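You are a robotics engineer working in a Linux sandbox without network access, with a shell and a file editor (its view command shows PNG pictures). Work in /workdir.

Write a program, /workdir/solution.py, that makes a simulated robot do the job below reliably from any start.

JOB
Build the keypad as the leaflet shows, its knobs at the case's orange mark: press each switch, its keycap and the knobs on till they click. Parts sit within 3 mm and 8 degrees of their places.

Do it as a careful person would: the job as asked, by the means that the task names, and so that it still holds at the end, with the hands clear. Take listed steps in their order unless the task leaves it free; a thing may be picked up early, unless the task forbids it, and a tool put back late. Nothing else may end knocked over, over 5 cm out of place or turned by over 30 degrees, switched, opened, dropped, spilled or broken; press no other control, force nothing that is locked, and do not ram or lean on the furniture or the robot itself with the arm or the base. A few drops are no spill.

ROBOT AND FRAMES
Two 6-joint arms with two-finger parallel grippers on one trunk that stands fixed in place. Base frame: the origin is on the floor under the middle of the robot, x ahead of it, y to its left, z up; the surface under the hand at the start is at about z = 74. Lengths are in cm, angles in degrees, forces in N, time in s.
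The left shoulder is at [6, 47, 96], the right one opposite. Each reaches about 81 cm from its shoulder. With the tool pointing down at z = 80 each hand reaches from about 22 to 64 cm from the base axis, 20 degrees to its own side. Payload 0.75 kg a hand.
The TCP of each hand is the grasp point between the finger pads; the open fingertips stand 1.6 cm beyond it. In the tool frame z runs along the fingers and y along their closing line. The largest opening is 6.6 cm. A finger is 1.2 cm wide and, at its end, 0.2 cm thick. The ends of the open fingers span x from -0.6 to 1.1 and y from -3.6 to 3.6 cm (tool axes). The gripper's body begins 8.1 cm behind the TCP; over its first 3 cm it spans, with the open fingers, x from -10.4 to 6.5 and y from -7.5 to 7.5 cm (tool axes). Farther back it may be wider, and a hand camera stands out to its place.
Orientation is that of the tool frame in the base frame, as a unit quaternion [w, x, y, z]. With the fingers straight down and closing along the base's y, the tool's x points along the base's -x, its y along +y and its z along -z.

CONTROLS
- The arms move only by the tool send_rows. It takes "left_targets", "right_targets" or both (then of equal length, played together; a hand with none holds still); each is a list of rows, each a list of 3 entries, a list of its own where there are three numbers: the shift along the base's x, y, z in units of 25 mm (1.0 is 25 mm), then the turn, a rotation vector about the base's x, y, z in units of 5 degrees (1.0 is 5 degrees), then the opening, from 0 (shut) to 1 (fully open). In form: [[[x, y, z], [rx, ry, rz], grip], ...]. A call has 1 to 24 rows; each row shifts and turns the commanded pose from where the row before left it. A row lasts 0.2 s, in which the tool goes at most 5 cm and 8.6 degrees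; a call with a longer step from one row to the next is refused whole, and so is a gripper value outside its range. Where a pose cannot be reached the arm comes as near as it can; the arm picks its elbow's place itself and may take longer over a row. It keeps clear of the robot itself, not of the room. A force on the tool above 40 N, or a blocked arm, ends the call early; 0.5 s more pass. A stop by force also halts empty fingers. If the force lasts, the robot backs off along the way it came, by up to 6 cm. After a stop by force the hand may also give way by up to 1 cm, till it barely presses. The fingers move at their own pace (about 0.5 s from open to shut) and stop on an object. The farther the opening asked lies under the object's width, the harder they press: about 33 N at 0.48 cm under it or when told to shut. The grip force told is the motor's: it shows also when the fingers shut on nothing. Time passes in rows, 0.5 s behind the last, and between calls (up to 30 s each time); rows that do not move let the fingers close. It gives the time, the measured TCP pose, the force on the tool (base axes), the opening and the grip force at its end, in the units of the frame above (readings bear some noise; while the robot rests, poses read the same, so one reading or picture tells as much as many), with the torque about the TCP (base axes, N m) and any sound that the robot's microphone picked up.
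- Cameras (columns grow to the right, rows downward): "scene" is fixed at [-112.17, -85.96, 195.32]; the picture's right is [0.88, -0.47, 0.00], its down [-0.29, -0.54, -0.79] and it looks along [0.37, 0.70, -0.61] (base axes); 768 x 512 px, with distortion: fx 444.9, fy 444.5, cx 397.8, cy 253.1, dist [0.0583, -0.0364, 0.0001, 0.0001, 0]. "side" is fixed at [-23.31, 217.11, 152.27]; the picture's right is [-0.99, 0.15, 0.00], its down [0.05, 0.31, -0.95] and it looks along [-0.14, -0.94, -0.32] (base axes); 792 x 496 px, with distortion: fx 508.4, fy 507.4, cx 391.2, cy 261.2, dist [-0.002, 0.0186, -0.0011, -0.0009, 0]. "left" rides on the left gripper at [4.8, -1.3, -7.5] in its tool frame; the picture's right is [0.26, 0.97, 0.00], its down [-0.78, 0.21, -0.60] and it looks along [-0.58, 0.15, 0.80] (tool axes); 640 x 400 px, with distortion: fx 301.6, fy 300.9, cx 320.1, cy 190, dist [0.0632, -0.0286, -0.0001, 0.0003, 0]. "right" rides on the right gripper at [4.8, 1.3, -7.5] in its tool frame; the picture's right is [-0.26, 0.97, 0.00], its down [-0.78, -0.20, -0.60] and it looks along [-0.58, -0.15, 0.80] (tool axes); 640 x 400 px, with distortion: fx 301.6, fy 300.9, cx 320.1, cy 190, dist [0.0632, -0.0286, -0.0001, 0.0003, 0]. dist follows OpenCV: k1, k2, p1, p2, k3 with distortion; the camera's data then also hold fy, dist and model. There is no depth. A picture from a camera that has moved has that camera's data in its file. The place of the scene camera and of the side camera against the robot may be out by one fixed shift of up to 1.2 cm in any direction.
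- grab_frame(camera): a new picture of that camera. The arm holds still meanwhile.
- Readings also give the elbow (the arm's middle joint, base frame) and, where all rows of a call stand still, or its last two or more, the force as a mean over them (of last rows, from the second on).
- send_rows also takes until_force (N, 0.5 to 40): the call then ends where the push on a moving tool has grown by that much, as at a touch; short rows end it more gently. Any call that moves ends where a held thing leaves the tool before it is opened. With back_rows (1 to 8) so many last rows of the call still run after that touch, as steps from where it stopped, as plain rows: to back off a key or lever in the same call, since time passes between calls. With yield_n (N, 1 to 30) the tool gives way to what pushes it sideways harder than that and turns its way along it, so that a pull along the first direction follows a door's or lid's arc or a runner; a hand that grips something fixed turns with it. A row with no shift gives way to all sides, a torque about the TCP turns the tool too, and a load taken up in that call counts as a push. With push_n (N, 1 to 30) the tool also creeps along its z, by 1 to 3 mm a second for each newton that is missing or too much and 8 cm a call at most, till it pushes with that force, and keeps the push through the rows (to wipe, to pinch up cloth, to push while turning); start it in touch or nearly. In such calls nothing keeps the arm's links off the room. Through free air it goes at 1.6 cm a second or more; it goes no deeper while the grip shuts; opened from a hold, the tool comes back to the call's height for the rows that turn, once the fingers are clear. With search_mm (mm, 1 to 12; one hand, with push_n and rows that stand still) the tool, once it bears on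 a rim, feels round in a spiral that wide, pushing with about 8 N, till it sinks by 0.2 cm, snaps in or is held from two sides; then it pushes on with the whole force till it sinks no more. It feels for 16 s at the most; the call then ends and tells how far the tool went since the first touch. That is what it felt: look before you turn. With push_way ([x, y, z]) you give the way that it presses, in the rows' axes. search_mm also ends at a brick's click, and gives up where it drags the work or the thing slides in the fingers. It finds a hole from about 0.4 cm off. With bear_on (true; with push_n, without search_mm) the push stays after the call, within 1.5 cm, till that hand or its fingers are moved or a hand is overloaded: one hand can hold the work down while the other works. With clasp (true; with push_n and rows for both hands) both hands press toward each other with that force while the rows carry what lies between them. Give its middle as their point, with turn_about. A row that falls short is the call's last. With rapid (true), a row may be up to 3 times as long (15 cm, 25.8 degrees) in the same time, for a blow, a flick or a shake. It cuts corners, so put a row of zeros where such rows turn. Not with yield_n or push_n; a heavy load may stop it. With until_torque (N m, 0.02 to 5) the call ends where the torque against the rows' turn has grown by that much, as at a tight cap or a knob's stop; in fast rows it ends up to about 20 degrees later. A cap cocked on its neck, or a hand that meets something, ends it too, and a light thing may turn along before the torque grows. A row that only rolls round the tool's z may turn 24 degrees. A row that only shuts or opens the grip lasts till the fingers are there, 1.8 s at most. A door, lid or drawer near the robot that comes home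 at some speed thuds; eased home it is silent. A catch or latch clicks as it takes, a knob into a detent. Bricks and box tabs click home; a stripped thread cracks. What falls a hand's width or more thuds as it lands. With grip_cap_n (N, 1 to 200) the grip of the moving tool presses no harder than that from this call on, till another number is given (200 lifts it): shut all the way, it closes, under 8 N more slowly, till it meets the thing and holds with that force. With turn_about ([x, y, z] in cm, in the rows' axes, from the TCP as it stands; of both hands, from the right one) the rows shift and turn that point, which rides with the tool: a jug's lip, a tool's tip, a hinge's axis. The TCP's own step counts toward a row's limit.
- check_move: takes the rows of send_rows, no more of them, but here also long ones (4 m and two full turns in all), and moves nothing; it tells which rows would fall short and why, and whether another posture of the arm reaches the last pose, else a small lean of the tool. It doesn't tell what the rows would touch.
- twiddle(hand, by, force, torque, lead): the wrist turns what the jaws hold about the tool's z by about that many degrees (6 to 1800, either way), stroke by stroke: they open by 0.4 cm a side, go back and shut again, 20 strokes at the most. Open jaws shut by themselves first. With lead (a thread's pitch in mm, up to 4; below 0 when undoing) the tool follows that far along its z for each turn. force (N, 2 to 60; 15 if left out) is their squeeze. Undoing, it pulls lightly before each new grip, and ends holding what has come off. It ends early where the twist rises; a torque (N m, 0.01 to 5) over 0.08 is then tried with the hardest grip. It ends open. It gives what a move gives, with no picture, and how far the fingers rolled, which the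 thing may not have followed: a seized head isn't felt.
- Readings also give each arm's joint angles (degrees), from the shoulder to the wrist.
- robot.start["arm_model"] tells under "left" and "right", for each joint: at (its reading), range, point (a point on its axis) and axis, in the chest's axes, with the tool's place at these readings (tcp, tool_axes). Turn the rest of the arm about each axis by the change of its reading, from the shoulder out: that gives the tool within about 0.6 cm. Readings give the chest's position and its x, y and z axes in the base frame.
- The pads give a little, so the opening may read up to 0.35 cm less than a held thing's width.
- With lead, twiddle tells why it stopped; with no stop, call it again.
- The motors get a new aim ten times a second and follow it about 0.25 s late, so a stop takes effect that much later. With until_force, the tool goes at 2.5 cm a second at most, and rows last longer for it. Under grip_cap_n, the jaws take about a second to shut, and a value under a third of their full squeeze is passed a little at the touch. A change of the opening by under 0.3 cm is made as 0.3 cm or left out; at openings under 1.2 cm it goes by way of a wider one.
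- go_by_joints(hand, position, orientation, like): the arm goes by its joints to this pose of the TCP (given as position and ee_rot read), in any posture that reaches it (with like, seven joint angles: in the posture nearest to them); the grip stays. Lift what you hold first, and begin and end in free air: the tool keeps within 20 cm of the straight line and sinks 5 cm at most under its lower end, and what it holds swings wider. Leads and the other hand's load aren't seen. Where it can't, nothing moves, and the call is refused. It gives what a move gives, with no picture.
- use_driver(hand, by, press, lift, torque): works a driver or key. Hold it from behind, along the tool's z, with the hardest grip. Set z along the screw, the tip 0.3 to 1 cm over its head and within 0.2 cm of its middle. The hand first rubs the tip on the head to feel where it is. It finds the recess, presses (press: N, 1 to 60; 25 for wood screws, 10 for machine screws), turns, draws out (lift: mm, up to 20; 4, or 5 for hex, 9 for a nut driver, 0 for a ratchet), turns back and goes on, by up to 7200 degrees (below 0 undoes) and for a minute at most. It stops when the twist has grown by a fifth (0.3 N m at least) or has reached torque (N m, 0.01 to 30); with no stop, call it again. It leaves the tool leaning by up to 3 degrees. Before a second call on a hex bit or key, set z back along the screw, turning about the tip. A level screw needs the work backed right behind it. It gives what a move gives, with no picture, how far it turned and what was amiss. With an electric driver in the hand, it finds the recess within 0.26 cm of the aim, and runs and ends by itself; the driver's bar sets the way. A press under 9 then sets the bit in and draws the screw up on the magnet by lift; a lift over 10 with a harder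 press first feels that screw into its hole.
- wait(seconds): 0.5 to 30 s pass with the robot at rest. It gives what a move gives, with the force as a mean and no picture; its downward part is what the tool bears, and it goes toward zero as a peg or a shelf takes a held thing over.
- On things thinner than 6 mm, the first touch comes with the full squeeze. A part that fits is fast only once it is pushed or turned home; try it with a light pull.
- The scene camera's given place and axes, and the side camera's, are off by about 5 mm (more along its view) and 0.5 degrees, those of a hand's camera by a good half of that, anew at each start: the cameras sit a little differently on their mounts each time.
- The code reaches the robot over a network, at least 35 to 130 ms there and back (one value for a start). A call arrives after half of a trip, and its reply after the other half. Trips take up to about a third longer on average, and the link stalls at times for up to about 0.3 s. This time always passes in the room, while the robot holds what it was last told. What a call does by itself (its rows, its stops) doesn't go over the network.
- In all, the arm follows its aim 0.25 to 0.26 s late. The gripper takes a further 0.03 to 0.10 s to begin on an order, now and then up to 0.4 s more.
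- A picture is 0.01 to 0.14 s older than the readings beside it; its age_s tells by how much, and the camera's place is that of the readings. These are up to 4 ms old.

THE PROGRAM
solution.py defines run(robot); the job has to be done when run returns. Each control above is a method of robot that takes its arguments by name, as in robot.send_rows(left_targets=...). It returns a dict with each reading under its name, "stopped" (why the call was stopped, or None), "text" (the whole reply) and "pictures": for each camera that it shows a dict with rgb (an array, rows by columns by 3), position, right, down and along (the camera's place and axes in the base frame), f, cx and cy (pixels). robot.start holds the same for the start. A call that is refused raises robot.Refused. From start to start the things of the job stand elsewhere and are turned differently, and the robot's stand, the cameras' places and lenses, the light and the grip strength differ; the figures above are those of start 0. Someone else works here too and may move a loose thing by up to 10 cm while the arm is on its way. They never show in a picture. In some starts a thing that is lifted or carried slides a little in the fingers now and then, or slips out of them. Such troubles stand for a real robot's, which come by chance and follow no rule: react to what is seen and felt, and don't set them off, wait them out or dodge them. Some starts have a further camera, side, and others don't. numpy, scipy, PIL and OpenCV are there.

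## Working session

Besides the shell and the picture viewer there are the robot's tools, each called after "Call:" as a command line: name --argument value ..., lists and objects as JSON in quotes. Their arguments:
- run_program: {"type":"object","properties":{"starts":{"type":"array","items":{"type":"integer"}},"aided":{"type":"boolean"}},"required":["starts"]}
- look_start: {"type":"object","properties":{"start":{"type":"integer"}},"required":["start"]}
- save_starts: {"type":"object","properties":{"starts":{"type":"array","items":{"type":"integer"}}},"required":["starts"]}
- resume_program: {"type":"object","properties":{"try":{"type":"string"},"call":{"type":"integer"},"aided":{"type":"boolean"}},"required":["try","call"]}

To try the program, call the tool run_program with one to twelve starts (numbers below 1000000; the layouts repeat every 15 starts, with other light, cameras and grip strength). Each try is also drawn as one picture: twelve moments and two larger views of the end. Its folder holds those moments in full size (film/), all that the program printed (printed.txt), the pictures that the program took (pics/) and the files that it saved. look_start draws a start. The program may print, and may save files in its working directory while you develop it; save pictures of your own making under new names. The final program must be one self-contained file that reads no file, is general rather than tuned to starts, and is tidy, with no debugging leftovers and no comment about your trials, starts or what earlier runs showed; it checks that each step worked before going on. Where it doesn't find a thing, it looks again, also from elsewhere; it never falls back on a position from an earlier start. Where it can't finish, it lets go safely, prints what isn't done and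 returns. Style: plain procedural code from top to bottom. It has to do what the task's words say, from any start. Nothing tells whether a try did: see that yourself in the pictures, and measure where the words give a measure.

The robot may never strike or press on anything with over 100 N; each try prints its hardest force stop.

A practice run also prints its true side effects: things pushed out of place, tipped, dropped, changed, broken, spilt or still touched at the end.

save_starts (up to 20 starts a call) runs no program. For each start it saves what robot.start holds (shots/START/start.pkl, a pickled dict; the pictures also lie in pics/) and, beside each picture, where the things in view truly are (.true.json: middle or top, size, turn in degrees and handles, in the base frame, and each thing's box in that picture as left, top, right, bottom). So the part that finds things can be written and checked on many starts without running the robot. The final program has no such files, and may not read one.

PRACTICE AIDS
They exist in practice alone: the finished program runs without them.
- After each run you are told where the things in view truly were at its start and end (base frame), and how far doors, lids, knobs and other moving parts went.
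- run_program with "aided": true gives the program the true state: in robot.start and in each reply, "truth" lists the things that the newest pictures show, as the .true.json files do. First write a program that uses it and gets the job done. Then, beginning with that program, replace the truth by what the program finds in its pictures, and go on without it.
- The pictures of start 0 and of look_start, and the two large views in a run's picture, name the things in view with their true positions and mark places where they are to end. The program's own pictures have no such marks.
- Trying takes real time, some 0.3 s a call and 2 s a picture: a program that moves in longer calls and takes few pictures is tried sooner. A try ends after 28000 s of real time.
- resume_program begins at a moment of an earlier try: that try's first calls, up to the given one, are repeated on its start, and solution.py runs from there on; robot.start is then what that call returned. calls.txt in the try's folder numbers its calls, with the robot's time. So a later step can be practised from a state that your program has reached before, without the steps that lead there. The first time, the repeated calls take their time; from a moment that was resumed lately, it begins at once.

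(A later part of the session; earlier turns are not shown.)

```bash
cd /workdir && ls && wc -l p?.py dev.py && ls -d */ | head -50 && ls runs 2>/dev/null | tail -20
```

```text
all.py
an1.py
an2.py
an3.py
an4.py
an5.py
an6.py
an7.py
b0.py
ba1.pkl
ba1.py
ba2.py
ba3.py
ba4.py
bak
cal1.py
cal2.py
cams5.pkl
cams8.pkl
common.py
dev.py
drop.py
ds.py
dv.py
ed.py
ef.py
ev.py
exp.py
exp_drop.py
exprun.py
jl.py
kin.py
lay.py
lg.py
mk
mkn.py
mkr.py
mont.py
ms.py
nt.py
off.py
old
p1.py
p2.py
p3.py
p4.py
p5.py
p6.py
part.py
pics
runs
sh.py
shots
solution.py
start0
t1.py
t10.py
t11.py
t12.py
t13.py
t14.py
t15.py
t16.py
t17.py
t18.py
t19.py
t2.py
t20.py
t21.py
t22.py
t23.py
t24.py
t25.py
t26.py
t27.py
t28.py
t29.py
t3.py
t30.py
t31.py
t32.py
t33.py
t34.py
t35.py
t36.py
t37.py
t38.py
t39.py
t4.py
t40.py
t41.py
t42.py
t43.py
t44.py
t45.py
t46.py
t5.py
t6.py
t7.py
t8.py
t9.py
tl.py
tr.py
v
  301 p1.py
  273 p2.py
  128 p3.py
  330 p4.py
  171 p5.py
  343 p6.py
   25 dev.py
 1571 total
bak/
old/
pics/
runs/
shots/
start0/
v/
040_start55
041_start45
042_start46
042_start47
042_start48
042_start50
042_start56
042_start57
043_start60
043_start61
043_start62
043_start63
043_start65
043_start66
043_start67
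043_start68
043_start69
043_start71
043_start72
043_start73
```

```bash
cd /workdir && cat p1.py dev.py mk
```

```text
"""Builds the five-key pad: board, plate, switches, keycaps and knobs, in the leaflet's order.

Lengths are in cm. Poses are 4 x 4 matrices in the base frame. The pose of a hand is that of the
middle of its fingertips, with the axes of the tool frame.
"""
import itertools
import re

import cv2
import numpy as np
from numpy import degrees, radians
from numpy.linalg import inv, norm
from scipy.optimize import least_squares
from scipy.spatial.transform import Rotation

# ---------------------------------------------------------------- the robot

SIDE = {"left": -1, "right": 1}
UPPER_ARM, FOREARM, WRIST_TO_TCP, ELBOW_KINK = 30.59, 30.0, 19.97, 11.22
TCP_TO_TIP = np.array([0.5, 0.0, 1.58])
WIDEST = 6.6
TABLE, TRAVEL_HEIGHT, TRUNK_FRONT = 74.0, 86.0, 14.0
# How far each joint's aim lies beyond its reading (degrees) while the hand sinks or rises slowly.
SINKING_LEAD = np.array([0, -0.35, -0.3, 0, -0.35, 0])
RISING_LEAD = np.array([0, -2.3, -0.3, 0, 0.1, 0])
SLIDING_LEAD = np.array([0, -2.7, 0, 0, 0, 0])
STIFFNESS = np.array([120, 135, 370, 60, 60, 60])    # N m per radian

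ROBOT = {}    # the robot and its latest readings
THINGS = {}   # for each thing: its kind, its colour, its pose and whether it is built in
HANDS = {}    # for each hand: its commanded pose, its opening and its calibration


class Trouble(Exception):
    """A step did not work."""


# ---------------------------------------------------------------- geometry

def frame(position=(0, 0, 0), turn=(0, 0, 0)):
    pose = np.eye(4)
    pose[:3, :3] = cv2.Rodrigues(np.array(turn, float))[0]
    pose[:3, 3] = position
    return pose


def level(position, yaw):
    return frame(position, [0, 0, radians(yaw)])


def raised(pose, height):
    pose = pose.copy()
    pose[..., 2, 3] += height
    return pose


def pointing_down(position, yaw, lean=0.0):
    """A hand's pose: its camera looks toward yaw, and its fingers lean that way."""
    return level(position, yaw) @ frame(turn=[0, np.pi - radians(lean), 0])


def apply(pose, points):
    return np.asarray(points, float) @ pose[:3, :3].T + pose[:3, 3]


def turn_of(pose):
    return Rotation.from_matrix(pose[:3, :3]).as_rotvec()


def yaw_of(pose):
    return degrees(np.arctan2(-pose[0, 1], pose[1, 1]))


def tilt_of(pose):
    return degrees(np.arccos(np.clip(pose[2, 2], -1, 1)))


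def between(start, end, share):
    pose = frame(turn=share * turn_of(end @ inv(start))) @ start
    pose[:3, 3] = start[:3, 3] + share * (end[:3, 3] - start[:3, 3])
    return pose


def eased(count):
    """The shares of a way that starts and ends softly."""
    speeds = np.minimum(np.minimum(np.arange(count), np.arange(count)[::-1]) + 0.7, 3)
    return np.cumsum(speeds) / speeds.sum()


# ---------------------------------------------------------------- kinematics
# Joints: waist, shoulder (from upright), elbow (from straight), forearm roll, wrist bend, hand roll.

def shoulder(hand):
    return np.array([6.0, -47.0 * SIDE[hand], 96.0])


def bearing(hand, point):
    x, y = (point - shoulder(hand))[:2]
    return degrees(np.arctan2(y, x))


def chain(hand, joints):
    """The hand's pose at these joint angles, and its Jacobian."""
    pose, points, axes = frame(shoulder(hand)), [], []
    for angle, axis, length in zip(joints, (2, 1, 1, 2, 1, 2), (0, UPPER_ARM, FOREARM, 0, 0, WRIST_TO_TCP)):
        points.append(pose[:3, 3])
        axes.append(pose[:3, axis])
        pose = pose @ frame(turn=np.eye(3)[axis] * angle)
        pose[:3, 3] += length * pose[:3, 2]
    pose = pose @ frame(TCP_TO_TIP)
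    return pose, np.hstack([np.cross(axes, pose[:3, 3] - points), axes]).T


def forward(hand, joints):
    return chain(hand, joints)[0]


def wrist_of(pose):
    return pose[..., :3, 3] - pose[..., :3, :3] @ (TCP_TO_TIP + [0, 0, WRIST_TO_TCP])


def inverse(hand, pose):
    """The joint angles for one pose or an array of them. Out of reach the elbow comes out straight."""
    x, y, z = np.moveaxis(wrist_of(pose) - shoulder(hand), -1, 0)
    square = x * x + y * y + z * z
    elbow = np.arccos(np.clip((square - UPPER_ARM ** 2 - FOREARM ** 2) / (2 * UPPER_ARM * FOREARM), -1, 1))
    waist = np.arctan2(y, x)
    upper = np.arctan2(np.hypot(x, y), z) - np.arctan2(FOREARM * np.sin(elbow), UPPER_ARM + FOREARM * np.cos(elbow))
    pitch = upper + elbow
    along = np.stack([np.cos(waist) * np.sin(pitch), np.sin(waist) * np.sin(pitch), np.cos(pitch)], -1)
    across = np.stack([-np.sin(waist), np.cos(waist), 0 * waist], -1)
    rest = np.stack([np.cross(across, along), across, along], -2) @ pose[..., :3, :3]
    return np.stack([waist, upper, elbow, np.arctan2(rest[..., 1, 2], rest[..., 0, 2]),
                     np.arccos(np.clip(rest[..., 2, 2], -1, 1)), np.arctan2(rest[..., 2, 1], -rest[..., 2, 0])], -1)


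def true_pose(hand, joints):
    """Where the hand truly is when its joints read so."""
    state = HANDS[hand]
    return frame(state["base"]) @ forward(hand, joints + state["offsets"]) @ frame(state["shift"])


def joints_for(hand, pose):
    """What the joints read when the hand truly is at this pose."""
    state = HANDS[hand]
    return inverse(hand, frame(-state["base"]) @ pose @ frame(-state["shift"])) - state["offsets"]


def leeway(hand, pose):
    """How many degrees the arm keeps from its nearest limit at these poses; below zero it can't go there."""
    joints = degrees(joints_for(hand, pose))
    _, upper, elbow, forearm, bend, roll = np.moveaxis(joints, -1, 0)
    elbow = elbow + min(0.0, degrees(HANDS[hand]["offsets"][2]))
    nearest = np.min([pose[..., 0, :] @ [x, y, -11, 1] for x, y in ((-11.5, 0), (8, 0), (0, 12), (0, -12))], 0)
    return np.min([79 - upper, (elbow - 22) / 2, (135 - elbow) / 2, (110 - abs(forearm)) / 2, (bend - 18) / 1.5,
                   (118 - bend) * 2, (171 - abs(roll)) * 2, (nearest - TRUNK_FRONT) * 3], 0)


def hover(pose):
    """A pose over this one, from which the camera sees where the fingertips will be."""
    over = raised(pose, 5)
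    over[..., :2, 3] += 5 * (np.maximum(-pose[..., 2, 0], 0) / pose[..., 2, 2] ** 2)[..., None] * pose[..., :2, 0]
    return over


def above(pose):
    return raised(pose, np.maximum(TRAVEL_HEIGHT - pose[..., 2, 3], 3))


# ---------------------------------------------------------------- moving

def receive(reply):
    ROBOT["reply"] = reply
    ROBOT["sounds"] += re.findall("snap|click|pop", reply.get("heard") or "")


def reading(hand, name):
    return ROBOT["reply"][f"{hand}_{name}"]


def read_pose(hand):
    w, x, y, z = reading(hand, "ee_rot")
    return frame(reading(hand, "position"), Rotation.from_quat([x, y, z, w]).as_rotvec()) @ frame(TCP_TO_TIP)


def read_joints(hand):
    """The joint angles, sharpened by the reading of the tool's pose."""
    told, side = reading(hand, "joint angles"), SIDE[hand]
    joints = radians([side * told[0], told[1] + ELBOW_KINK, told[3] - ELBOW_KINK,
                      side * told[4], told[5], side * told[6]])
    pose, jacobian = chain(hand, joints)
    read = read_pose(hand)
    miss = np.r_[read[:3, 3] - pose[:3, 3], turn_of(read @ inv(pose))]
    weighted = jacobian.T / np.repeat([0.007, radians(0.06)], 3) ** 2
    return joints + np.linalg.solve(weighted @ jacobian + np.eye(6) / radians(0.035) ** 2, weighted @ miss)


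def hand_pose(hand):
    return true_pose(hand, read_joints(hand))


def play(hand, aims, **options):
    """Sends one row for each commanded pose. The robot takes steps in hundredths of a cm and a degree."""
    state, ROBOT["hand"] = HANDS[hand], hand
    for first in range(0, len(aims), 24):
        rows, old = [], state["aim"] @ frame(-TCP_TO_TIP)
        for aim in aims[first:first + 24]:
            new = aim @ frame(-TCP_TO_TIP)
            shift, turn = np.round([(new - old)[:3, 3], degrees(turn_of(new @ inv(old)))], 2)
            rows.append([(shift / 2.5).tolist(), (turn / 5).tolist(), state["opening"] / WIDEST])
            old = frame(old[:3, 3] + shift, radians(turn)) @ frame(-old[:3, 3]) @ old
        receive(ROBOT["robot"].send_rows(**{hand + "_targets": rows}, **options))
        state["aim"] = old @ frame(TCP_TO_TIP)
        if ROBOT["reply"]["stopped"]:
            state["aim"] = read_pose(hand)
            raise Trouble(f"the {hand} hand was stopped")


def aim_for(hand, pose):
    """The commanded pose that brings a sinking hand to this true pose."""
    if leeway(hand, pose) < -2:
        raise Trouble(f"the {hand} hand can't reach that far")
    return forward(hand, joints_for(hand, pose) + radians(SINKING_LEAD))


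def take_command(hand):
    """Commands the pose where the hand is, so that the commanded pose is known exactly."""
    aim = raised(read_pose(hand), 1)
    x, y, z, w = Rotation.from_matrix(aim[:3, :3]).as_quat()
    receive(ROBOT["robot"].go_by_joints(hand=hand, position=apply(aim, -TCP_TO_TIP).tolist(),
                                        orientation=[w, x, y, z], like=list(reading(hand, "joint angles"))))
    HANDS[hand]["aim"] = aim


def glide(hand, pose, speed=4.0):
    """Moves along a straight line."""
    start, end = HANDS[hand]["aim"], aim_for(hand, pose)
    length = max(norm(end[:3, 3] - start[:3, 3]), 15 * norm(turn_of(end @ inv(start))))
    play(hand, [between(start, end, share) for share in eased(int(3 + 5 * length / speed))])


def joint_path(hand, joints, count):
    start = inverse(hand, HANDS[hand]["aim"])
    return [forward(hand, start + share * (joints - start)) for share in eased(count)]


def travel(hand, pose):
    """A long way through free air; neither the hand nor its load dips below the way's lower end."""
    state, end = HANDS[hand], inverse(hand, aim_for(hand, pose))
    outline = np.concatenate([np.zeros((1, 3))] + state["load"])
    for count in itertools.count(4, 2):
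        aims = [state["aim"]] + joint_path(hand, end, count)
        lows = [apply(aim, outline)[:, 2].min() for aim in aims]
        aims = [raised(aim, max(0, min(lows[0], lows[-1]) - low)) for aim, low in zip(aims, lows)]
        if all(norm((b - a)[:3, 3]) < 3.5 and norm(turn_of(b @ inv(a))) < radians(8.4) for a, b in zip(aims, aims[1:])):
            return play(hand, aims[1:])


def rise(hand, height=TRAVEL_HEIGHT):
    """Goes straight up. The shoulder's friction is taken up first, or the hand would swing instead."""
    joints = read_joints(hand)
    way = height - hand_pose(hand)[2, 3] - 2
    if way > 0:
        aims = joint_path(hand, joints + radians(RISING_LEAD), 3)
        play(hand, aims + [raised(aims[-1], way * share ** 1.5) for share in eased(int(4 + way))])


def steer(hand, miss):
    """One step of a descent. The joints stick and slip, so a sideways miss is made up only by half."""
    start, shift = HANDS[hand]["aim"], np.r_[0.5 * miss[:2], min(miss[2], 0)]
    play(hand, [frame(shift * share) @ start for share in eased(3)])


def descend(hand, pose, point, tolerance):
    """Comes down in even steps, till a point that rides with the hand is where this pose puts it.
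    If it ends too far off, the hand goes up and tries again, allowing for a part of the miss."""
    goal, allowance = apply(pose, point), np.zeros(3)
    for attempt in range(5):
        glide(hand, frame(allowance) @ raised(pose, 3.6))
        for gap in (2.7, 1.8, 0.9, 0.03):
            steer(hand, goal + allowance + [0, 0, gap] - apply(hand_pose(hand), point))
        miss = goal - apply(hand_pose(hand), point)
        note("descend", hand, attempt, miss=miss)
        if norm(miss[:2]) < tolerance * (1 + attempt / 4) and abs(miss[2]) < 0.25:
            return
        allowance[:2] += np.clip(0.5 * miss[:2], -0.15, 0.15)
        rise(hand)
    raise Trouble(f"the {hand} hand can't get down to its place")


def push(hand, joints, force, count=5):
    """Bears down with about this force (N) on what the hand touches at these joint angles."""
    torques = -force * chain(hand, joints)[1][2] / 100
    play(hand, joint_path(hand, joints + radians(SINKING_LEAD) + torques / STIFFNESS, count))


def set_fingers(hand, opening, **options):
    HANDS[hand]["opening"] = float(np.clip(opening, 0, WIDEST))
    play(hand, [HANDS[hand]["aim"]] * 2, **options)




import pickle, time, copy, sys
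np.set_printoptions(precision=2,suppress=True,linewidth=200)
LOG=[]; NOTES=[]
def sound(): return ROBOT['reply'].get('heard') or ''
def note(*a,**k):
    if 'show' in k:
        v,c,p=k['show']; S=inv(eye_of(v))@p; k['show']=(v['lens'],project(v,apply(S,contour_points(v,S,c)[0])))
    NOTES.append(dict(a=a,k=k,n=len(LOG),t=ROBOT['reply'].get('time_s'),state=copy.deepcopy((HANDS,THINGS))))
class Spy:
    def __init__(s,r): s.r=r; s.start=r.start; s.Refused=r.Refused
    def __getattr__(s,name):
        def f(**kw):
            r=getattr(s.r,name)(**kw); g=sys._getframe(1); tag=[]
            while g and len(tag)<7: tag.append(g.f_code.co_name); g=g.f_back
            LOG.append(dict(name=name,kw=kw,r=r if name=='grab_frame' else {k:v for k,v in r.items() if k!='pictures'},tag=tag,cmd={h:HANDS[h]['aim'].copy() for h in HANDS}))
            if r.get('heard') or r.get('stopped'): note('EVENT',tag[1],r.get('heard'),r.get('stopped'))
            return r
        return f
_run=run
def run(robot):
    try: _run(Spy(robot))
    except Trouble as t: note('TROUBLE',str(t))
    finally: print([x['a'][1] for x in NOTES if x['a'][0]=='TROUBLE']); pickle.dump(dict(log=LOG,start=robot.start,notes=NOTES),open('log.pkl','wb'))
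cat p[0-9].py dev.py > solution.py
```

```bash
cd /workdir && cat p2.py p3.py
```

```text
# ---------------------------------------------------------------- shapes
# A solid is a convex set of corners. A contour is (tone, solid, others): the solid's silhouette,
# richer in that tone inside than outside, as far as it lies clear of the other solids.

COLOURS = ("red", "yellow", "green", "blue", "purple")
TONES = {"red": (1.2, -0.6, -0.6), "yellow": (0.6, 0.4, -1.0), "green": (-1.3, 1.8, -0.5), "blue": (-1.2, -0.2, 1.4),
         "purple": (0.5, -2.0, 1.5), "brass": (1.0, 0.3, -1.3), "orange": (1.2, -0.2, -1.0),
         "light": (0.5, 0.5, 0.8), "dark": (-0.6, -0.6, -0.6)}


def block(x_range, y_range, z_range):
    return np.array(list(itertools.product(x_range, y_range, z_range)), float)


def box(half_x, half_y, z_range, x=0.0):
    return block((x - half_x, x + half_x), (-half_y, half_y), z_range)


def drum(radius, z_range, x=0.0):
    angles = np.arange(24) * np.pi / 12
    return np.array([[x + radius * np.cos(a), radius * np.sin(a), z] for a in angles for z in z_range])


def union(tone, solids, others=()):
    return [(tone, solid, [s for s in solids if s is not solid] + list(others)) for solid in solids]


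def fingers(opening):
    finger = np.array([[-0.5, 0, 0], [0.5, 0, 0], [0.5, 0.13, 0], [-3.85, 0.95, -9], [-3.85, 5, -9], [1.61, 3.05, -6]])
    return [(finger + [0, opening / 2 - 0.026, 0]) * [1, side, 1] for side in (1, -1)]


# Every thing has its origin under its middle; the keypad's parts have their x toward the knobs.
KEY_X = {colour: -7.4 + 2.2 * i for i, colour in enumerate(COLOURS)}
SHAFT_X = (4.4, 7.4)
REST_TOP, HOLDER_TOP, KEYPAD_TOP = 75.8, 74.9, 78.0
PAD_TOP, BOARD_THICK, PLATE_THICK = 1.5, 0.2, 0.5
BOARD_TOP = PAD_TOP + BOARD_THICK

SLAB = box(9.95, 3.05, (0.1, 1.1))
WALLS = [wall * [end, 1, 1] for end in (1, -1) for wall in (
    block((9.03, 9.53), (-2.53, 2.53), (1.1, 2.2)), block((6.6, 9.53), (2.03, 2.53), (1.1, 2.2)),
    block((6.6, 9.53), (-2.53, -2.03), (1.1, 2.2)))]
POCKET = box(9.03, 2.03, [2.1])
MARK = block((5.94, 8.79), (-3.02, -2.65), [1.15])
SQUARES = [box(0.76, 0.76, [BOARD_THICK], x) for x in KEY_X.values()]
SHAFTS = [drum(0.3, (0.74, 1.66), x) for x in SHAFT_X]
HOLES = [box(0.72, 0.72, [0.48], x) for x in KEY_X.values()] + [box(0.68, 0.68, [0.48], x) for x in SHAFT_X]
HOUSING = np.r_[box(0.765, 0.765, (0.54, 0.86)), box(0.69, 0.69, [1.2])]
STEM, FOOT, POST = box(0.275, 0.275, (1.4, 1.62)), box(0.69, 0.69, (0.03, 0.5)), box(0.15, 0.15, [-0.2])
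CAP, KNOB = np.r_[box(0.85, 0.85, (0.03, 0.75)), box(0.77, 0.77, [1.1])], drum(0.975, (0.06, 1.54))
SOLIDS = {"case": [SLAB] + WALLS, "board": [box(9, 2, (0, BOARD_THICK))] + SHAFTS, "plate": [box(9, 2, (0, PLATE_THICK))],
          "switch": [HOUSING, STEM, FOOT, POST], "cap": [CAP], "knob": [KNOB]}
CONTOURS = {
    "case": union("dark", SOLIDS["case"]) + [("dark", box(8.62, 1.5, (1.15, PAD_TOP)), WALLS), 
                                             ("dark", POCKET, [box(6.8, 3, [2.1])]), ("orange", MARK, WALLS)],
    "board": [("dark", SOLIDS["board"][0], SHAFTS)] + [(c, square, SHAFTS) for c, square in zip(COLOURS, SQUARES)],
    "plate": [("light", SOLIDS["plate"][0], [])] + [("dark", hole, []) for hole in HOLES],
    "switch": [(None, HOUSING, [STEM]), ("light", STEM, [])], "cap": [(None, CAP, [])], "knob": [("brass", KNOB, [])]}

# A small part that fell may lie at any of these tilts about its y. Which contours it shows then
# goes by how high the camera stands over the part's own level (as a sine, from and to).
SMALL = ("switch", "cap", "knob")
MIDDLES = {"switch": 0.7, "cap": 0.55, "knob": 0.8}
TILTS = {"switch": (0, 20, 80, 97, 136, 180), "cap": (0, 106, 180), "knob": (0, 90, 180)}
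FACETS = {"switch": [(0, 1, (None, HOUSING, [STEM])), (0.45, 1, ("light", STEM, [])), (0, 0.6, ("dark", FOOT, [HOUSING])),
                     (-1, 0, (None, HOUSING, [FOOT])), (-1, 0, ("dark", FOOT, []))],
          "cap": [(-1, 1, (None, CAP, [])), (-1, -0.3, ("dark", box(0.33, 0.33, [0]), []))],
          "knob": [(-1, 1, ("brass", KNOB, [])), (-1, -0.3, ("dark", drum(0.35, [0]), []))]}


def tilted(thing, middle, yaw, tilt):
    """The pose of a small part with its middle at this point."""
    return level(middle, yaw) @ frame(turn=[0, radians(tilt), 0]) @ frame([0, 0, -MIDDLES[thing["kind"]]])


def foot_of(thing, pose):
    return apply(pose, np.concatenate(SOLIDS[thing["kind"]]))[:, 2].min()


def is_tipped(thing):
    return thing["kind"] in SMALL and tilt_of(thing["pose"]) > 45


def contours_of(thing, pose=np.eye(4), around=(), eye=None):
    """A thing's contours at a pose, as far as they lie clear of these solids. The eye is given in the thing's frame."""
    contours = CONTOURS[thing["kind"]]
    if eye is not None and is_tipped(thing):
        height = (eye[2, 3] - MIDDLES[thing["kind"]]) / norm(eye[:3, 3])
        contours = [contour for low, high, contour in FACETS[thing["kind"]] if low <= max(height, -1) < high]
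    return [(tone or thing["colour"], apply(pose, solid), [apply(pose, own) for own in others] + list(around))
            for tone, solid, others in contours]


# ---------------------------------------------------------------- pictures

def project(view, points):
    """The pixels of points that are given in the camera's frame."""
    lens = view["lens"]
    k1, k2, p1, p2, k3 = lens["dist"]
    x, y = (points[:, :2] / np.maximum(points[:, 2:], 0.5)).T
    square = np.minimum(x * x + y * y, 2.0)
    gain = 1 + square * (k1 + square * (k2 + square * k3))
    return np.c_[lens["f"] * (x * gain + 2 * p1 * x * y + p2 * (square + 2 * x * x)) + lens["cx"],
                 lens["fy"] * (y * gain + p1 * (square + 2 * y * y) + 2 * p2 * x * y) + lens["cy"]]


def rays(view, pixels):
    lens = view["lens"]
    matrix = np.array([[lens["f"], 0, lens["cx"]], [0, lens["fy"], lens["cy"]], [0, 0, 1]])
    flat = cv2.undistortPoints(np.array(pixels, float).reshape(-1, 1, 2), matrix, np.array(lens["dist"], float))[:, 0]
    return np.c_[flat, np.ones(len(flat))]


def eye_of(view):
    return true_pose(view["hand"], view["joints"]) @ HANDS[view["hand"]]["camera"]


def hull_of(pixels):
    return cv2.convexHull(pixels.astype(np.float32), returnPoints=False)[:, 0]


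def blank_out(view, pose, solids):
    """Marks what these solids hide in a view. Their pose is given in the camera's frame."""
    for solid in solids:
        pixels = project(view, apply(pose, solid))
        hull = np.round(pixels[hull_of(pixels)]).astype(np.int32)
        cv2.fillConvexPoly(view["clear"], hull, 0)
        cv2.polylines(view["clear"], [hull], True, 0, 6)


def view_from(hand, picture):
    """A picture with the table as its white, with the fingers marked, and with where it was taken."""
    rgb = picture["rgb"]
    view = {"hand": hand, "joints": read_joints(hand), "lens": picture, "clear": np.zeros(rgb.shape[:2], np.uint8)}
    view["clear"][3:-3, 3:-3] = 1
    blank_out(view, inv(HANDS[hand]["camera"]), fingers(reading(hand, "gripper_width")))
    seen = rgb[view["clear"] > 0][::7]
    white = np.median(seen[seen.min(1) >= 0.6 * np.percentile(seen.min(1), 85)], 0)
    view["image"] = (rgb / np.maximum(white, 1)).astype(np.float32)
    return view


def look(hand):
    receive(ROBOT["robot"].wait(seconds=0.5))
    return view_from(hand, ROBOT["robot"].grab_frame(camera=hand)["pictures"][hand])


def sample(image, pixels, how=cv2.INTER_LINEAR):
    return cv2.remap(image, pixels.astype(np.float32), None, how)


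def is_clear(view, pixels):
    return sample(view["clear"], pixels[None], cv2.INTER_NEAREST)[0] > 0


# ---------------------------------------------------------------- fitting shapes to pictures

def sides_of(view, pose, solid):
    """The sides of a solid's silhouette: their ends, their first pixels and their outward normals."""
    pixels = project(view, apply(pose, solid))
    first = hull_of(pixels)
    last = np.roll(first, -1)
    normals = (pixels[last] - pixels[first]) @ [[0, -1], [1, 0]]
    return solid[first], solid[last], pixels[first], normals / (norm(normals, axis=1, keepdims=True) + 1e-9)


def contour_points(view, pose, contours):
    """Visible points along the contours, each with its normal in the picture and its tone."""
    found = []
    for tone, solid, others in contours:
        starts, ends, _, normals = sides_of(view, pose, solid)
        lengths = norm(ends - starts, axis=1)
        counts = np.round(lengths / (0.09 + 0.02 * lengths)).astype(int)
        side = np.repeat(np.arange(len(counts)), counts)
        shares = np.concatenate([(np.arange(count) + 1) / (count + 1) for count in counts])
        points = starts[side] + shares[:, None] * (ends - starts)[side]
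        pixels = project(view, apply(pose, points))
        visible = is_clear(view, pixels) & (apply(pose, points)[:, 2] > 3)
        for other in others:
            _, _, corners, outward = sides_of(view, pose, other)
            visible &= (pixels @ outward.T - (corners * outward).sum(1)).max(1) > 2
        found.append(np.c_[points, normals[side], np.tile(TONES[tone], (len(side), 1))][visible])
    return np.split(np.concatenate(found), [3, 5], axis=1)


def edge_profiles(views, contours, pose, offsets):
    """For each contour point: how sharply its tone falls at these offsets (pixels) along its normal,
    and how far the point moves along it with each of the pose's six freedoms."""
    falls, slopes = [np.zeros((0, len(offsets)))], [np.zeros((0, 6))]
    for view in views:
        seen = inv(eye_of(view)) @ pose
        points, normals, tones = contour_points(view, seen, contours)
        if not len(points):
            continue
        pixels = project(view, apply(seen, points))
        moved = [project(view, apply(seen @ frame(step[:3], step[3:]), points)) for step in 1e-4 * np.eye(6)]
        slopes.append(((moved - pixels) * normals).sum(2).T / 1e-4)
        wider = np.arange(offsets[0] - 1, offsets[-1] + 1.1, 0.5)
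        line = pixels[:, None] + wider[:, None] * normals[:, None]
        rgb = sum(sample(view["image"], line + (normals[:, None, ::-1] * [-k, k])) for k in (-1, 0, 1)) / 3
        tone = np.einsum("nkc,nc->nk", rgb, tones)
        falls.append(tone[:, :-4] - tone[:, 4:])
    return np.concatenate(falls), np.concatenate(slopes)


def search(views, contours, pose, spans, steps=12):
    """The best pose on a grid round this one, and its score. Spans: three shifts (cm), three turns (degrees)."""
    spans = np.r_[spans[:3], radians(spans[3:])]
    offsets = np.arange(-50, 50.1, 0.5)
    falls, slopes = edge_profiles(views, contours, pose, offsets)
    if len(falls) < 8:
        return pose, 0.0
    reaches = spans * np.percentile(abs(slopes), 90, axis=0)
    counts = np.minimum(np.ceil(reaches / 1.2), steps).astype(int)
    grid = np.stack(np.meshgrid(*[np.linspace(-s, s, 2 * n + 1) for s, n in zip(spans, counts)]), -1).reshape(-1, 6)
    # The coarser the grid, the farther an edge draws.
    sharp, width = np.tanh(np.maximum(falls - 0.03, 0) / 0.25), int(2 * (reaches / np.maximum(counts, 1)).max()) - 1
    merit = np.max([sharp] + [np.roll(sharp, k, 1) * (1 - abs(k) / width) for k in range(1 - width, width)], 0)
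    score = -0.04 * len(falls) * norm(grid[:, :3], axis=1)
    for row, slope in zip(merit, slopes):
        score += row.take(np.round(2 * (grid @ slope - offsets[0])).astype(int), mode="clip")
    best = grid[score.argmax()]
    return pose @ frame(best[:3], best[3:]), score.max() / len(merit)


def refine(views, contours, pose, expected, doubt):
    """Draws a pose onto the nearest edges, held toward the expected one as far as the doubt (cm, degrees) is small.
    Gives the pose and, for each visible contour point, whether it lies on an edge."""
    firmness = np.diag(np.r_[doubt[:3], radians(doubt[3:])] ** -2.0)
    offsets = np.arange(-4, 4.1, 0.5)
    for reach in (2.5, 1.5, 1.2):
        falls, slopes = edge_profiles(views, contours, pose, offsets)
        before, here, after = falls[:, :-2], falls[:, 1:-1], falls[:, 2:]
        peaks = here * (here >= before) * (here > after) * (here > 0.05)
        places = offsets[1:-1] + 0.25 * (before - after) / np.minimum(before - 2 * here + after, -1e-6)
        chosen = np.arange(len(peaks)), (peaks * np.exp(-0.5 * (offsets[1:-1] / reach) ** 2)).argmax(1)
        strength, misses = np.tanh(peaks[chosen] / 0.2), np.clip(places[chosen], -4, 4)
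        away, step = inv(expected) @ pose, np.zeros(6)
        for _ in range(4):
            weighted = slopes.T * strength / (1 + (2 * (misses - slopes @ step) / reach) ** 2) / 1.5 ** 2
            step = np.linalg.solve(weighted @ slopes + firmness,
                                   weighted @ misses - firmness @ np.r_[away[:3, 3], turn_of(away)])
        pose = pose @ frame(step[:3], step[3:])
    return pose, (strength > 0.3) & (abs(misses - slopes @ step) < 1.5)


def fit_camera(hand, views):
    """Finds how the camera sits against the open fingers, from the silhouette that these views have in common."""
    view = dict(views[0], image=np.median([view["image"] for view in views], 0), clear=views[0]["clear"].copy())
    view["clear"][3:-3, 3:-3] = 1
    contours, expected = union("dark", fingers(reading(hand, "gripper_width"))), eye_of(view) @ inv(HANDS[hand]["told"])
    pose = expected
    for span in (1.2, 0.6, 0.2):
        pose, _ = search([view], contours, pose, [span, span, 1.5 * span, 0, 0, 0])
    for _ in range(2):
        pose, support = refine([view], contours, pose, expected, [0.3, 0.3, 0.5, 0.5, 0.5, 0.5])
    HANDS[hand]["camera"] = HANDS[hand]["mount"] = inv(pose) @ eye_of(view)
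    note("camera", hand, sup=support.mean())
    return support.mean()


def wake(hand):
    """Sets up what is known of a hand at the start."""
    picture = ROBOT["reply"]["pictures"][hand]
    eye = frame(picture["position"])
    eye[:3, :3] = Rotation.from_matrix(np.transpose([picture[k] for k in ("right", "down", "along")])).as_matrix()
    told = inv(read_pose(hand)) @ eye
    HANDS[hand] = {"aim": read_pose(hand), "opening": WIDEST, "held": None, "grip": None, "load": [],
                   "told": told, "camera": told, "offsets": np.zeros(6), "shift": np.zeros(3), "base": np.zeros(3)}
    return fit_camera(hand, [view_from(hand, picture)])


# ---------------------------------------------------------------- coloured spots and calibration

HUES = {"red": (2, 9), "yellow": (50, 14.5), "green": (132, 22), "blue": (222, 16), "purple": (272, 20)}
SPOT_HEIGHTS = {"cap": 74.55, "knob": 74.8, "switch": 75.68, "square": 75.98}
BENCH = np.array([[22, -48], [68, 54]])


def on_plane(origins, directions, height):
    return origins + directions * ((height - origins[..., 2]) / directions[..., 2])[..., None]


def spots_in(view, upright=True):
    """The coloured blobs of a part's size that a view shows whole. A part that isn't upright may show less colour."""
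    least_area, least_size, least_filled = (60, 1.15, 0.8) if upright else (20, 0.6, 0)
    image = cv2.GaussianBlur(view["image"], (0, 0), 1)
    hue, saturation, value = np.moveaxis(cv2.cvtColor(image, cv2.COLOR_RGB2HSV), 2, 0)
    eye, spots = eye_of(view), []
    for colour, (middle, width) in HUES.items():
        mask = (abs((hue - middle + 180) % 360 - 180) < width) & (saturation > 0.27) & (saturation * value > 0.13)
        for outline in cv2.findContours(mask.astype(np.uint8), cv2.RETR_EXTERNAL, cv2.CHAIN_APPROX_NONE)[0]:
            hull = cv2.convexHull(outline)
            moments = cv2.moments(hull)
            if moments["m00"] < least_area or not is_clear(view, outline[:, 0]).all():
                continue
            pixel = np.array([moments["m10"], moments["m01"]]) / moments["m00"]
            ray = rays(view, pixel)[0]
            ray /= norm(ray)
            way = eye[:3, :3] @ ray
            distance = (eye[2, 3] - TABLE - 1.2) / max(-way[2], 0.01)
            size = np.sqrt(moments["m00"] * ray[2] ** 3) * distance / view["lens"]["f"]
            if way[2] > (-0.5 if upright else -0.3) or not least_size < size < 2.8 or cv2.contourArea(outline) < least_filled * moments["m00"]:
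                continue
            rim, around = (sample(image, pixel + k * (outline - pixel))[:, 0] for k in (0.75, 1.3))
            spots.append({"view": view, "ray": ray, "colour": colour, "distance": distance,
                          "hue": np.percentile(cv2.cvtColor(rim[None], cv2.COLOR_RGB2HSV)[..., 0], 30),
                          "around": np.percentile(around.mean(1), 40)})
    return spots


def sight_lines(spots):
    eyes = {id(spot["view"]): spot["view"] for spot in spots}
    eyes = {key: eye_of(view) for key, view in eyes.items()}
    eyes = np.array([eyes[id(spot["view"])] for spot in spots])
    return eyes[:, :3, 3], np.einsum("nij,nj->ni", eyes[:, :3, :3], [spot["ray"] for spot in spots])


def is_brass(spots):
    """Brass is redder than the yellow cap."""
    return spots[0]["colour"] == "yellow" and np.median([spot["hue"] for spot in spots]) < 43


def kind_of(spots):
    """Switches are told by the dark holder that they stand on."""
    return "switch" if np.median([spot["around"] for spot in spots]) < 0.52 else "knob" if is_brass(spots) else "cap"


def board_among(landmarks):
    """The landmarks that lie in a row as the board's squares do, and the board's pose."""
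    best, best_pose = [], None
    for first, last in itertools.permutations(landmarks, 2):
        way = last["position"] - first["position"]
        apart = KEY_X[last["colour"]] - KEY_X[first["colour"]]
        if apart > 0 and abs(norm(way[:2]) - apart) < 0.5:
            pose = level([*first["position"][:2], REST_TOP], degrees(np.arctan2(way[1], way[0])))
            pose = pose @ frame([-KEY_X[first["colour"]], 0, 0])
            row = [mark for mark in landmarks
                   if norm(apply(inv(pose), mark["position"])[:2] - [KEY_X[mark["colour"]], 0]) < 0.5]
            if len(row) > max(len(best), 2):
                best, best_pose = row, pose
    return best, best_pose


def landmarks_from(spots, radius, margin=0):
    """Groups the spots that different views show of the same thing, on the bench or within a margin of it."""
    if not spots:
        return []
    origins, ways = sight_lines(spots)
    places = on_plane(origins, ways, np.array([SPOT_HEIGHTS[kind_of([spot])] for spot in spots]))[:, :2]
    colours, distances = (np.array([spot[key] for spot in spots]) for key in ("colour", "distance"))
    apart = norm(places[:, None] - places, axis=2) + 99 * (colours[:, None] != colours)
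    free, landmarks = np.all((places > BENCH[0] - margin) & (places < BENCH[1] + margin), 1), []
    while free.any():
        seed = (free * (np.maximum(radius - apart, 0) @ free)).argmax()
        near = [i for i in np.argsort(-apart[seed]) if free[i] and apart[seed, i] < radius]
        members = list({id(spots[i]["view"]): i for i in near}.values())
        free[members] = False
        group = [spots[i] for i in members]
        kind = kind_of(group)
        hits = on_plane(origins[members], ways[members], SPOT_HEIGHTS[kind])
        position = np.average(hits, 0, (ways[members, 2] / distances[members]) ** 2)
        landmarks.append({"kind": kind, "colour": str(colours[seed]), "position": position, "spots": group})
    for mark in board_among(landmarks)[0]:
        mark["kind"], mark["position"][2] = "square", SPOT_HEIGHTS["square"]
    return landmarks


def landmarks_in(views, radius):
    return landmarks_from([spot for view in views for spot in spots_in(view)], radius)


def calibrate(spots):
    """Finds the joints' reading errors and the cameras' lean that make all views agree on the landmarks."""
    doubt = np.tile(np.r_[radians([0.5, 0.5, 0.5, 2, 2, 1.5, 0.2, 0.2, 0.2]), 0.2, 0.1, 0.1, 0.7, 0.7, 0.3], 2)

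    def adopt(values):
        for state, own in zip(HANDS.values(), np.split(values * doubt, 2)):
            state.update(offsets=own[:6], camera=frame(turn=own[6:9]) @ state["mount"], shift=own[9:12], base=own[12:])

    def misses(values, used, owners, heights):
        adopt(values[:30])
        origins, ways = sight_lines(used)
        toward = np.c_[values[30:].reshape(-1, 2), heights][owners] - origins
        angles = (toward / norm(toward, axis=1, keepdims=True) - ways) / 0.004
        return np.r_[(angles / (1 + (angles ** 2).sum(1, keepdims=True)) ** 0.3).ravel(), values[:30]]

    values = np.zeros(30)
    for radius in (3.0, 1.5, 0.8):
        landmarks = [mark for mark in landmarks_from(spots, radius) if len(mark["spots"]) > 1]
        if len(landmarks) < 3:
            raise Trouble("too few parts are in sight")
        used = [spot for mark in landmarks for spot in mark["spots"]]
        owners = [i for i, mark in enumerate(landmarks) for _ in mark["spots"]]
        positions = np.array([mark["position"] for mark in landmarks])
        values = least_squares(misses, np.r_[values[:30], positions[:, :2].ravel()], ftol=1e-3, max_nfev=25,
                               args=(used, owners, positions[:, 2])).x
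        adopt(values[:30])
```

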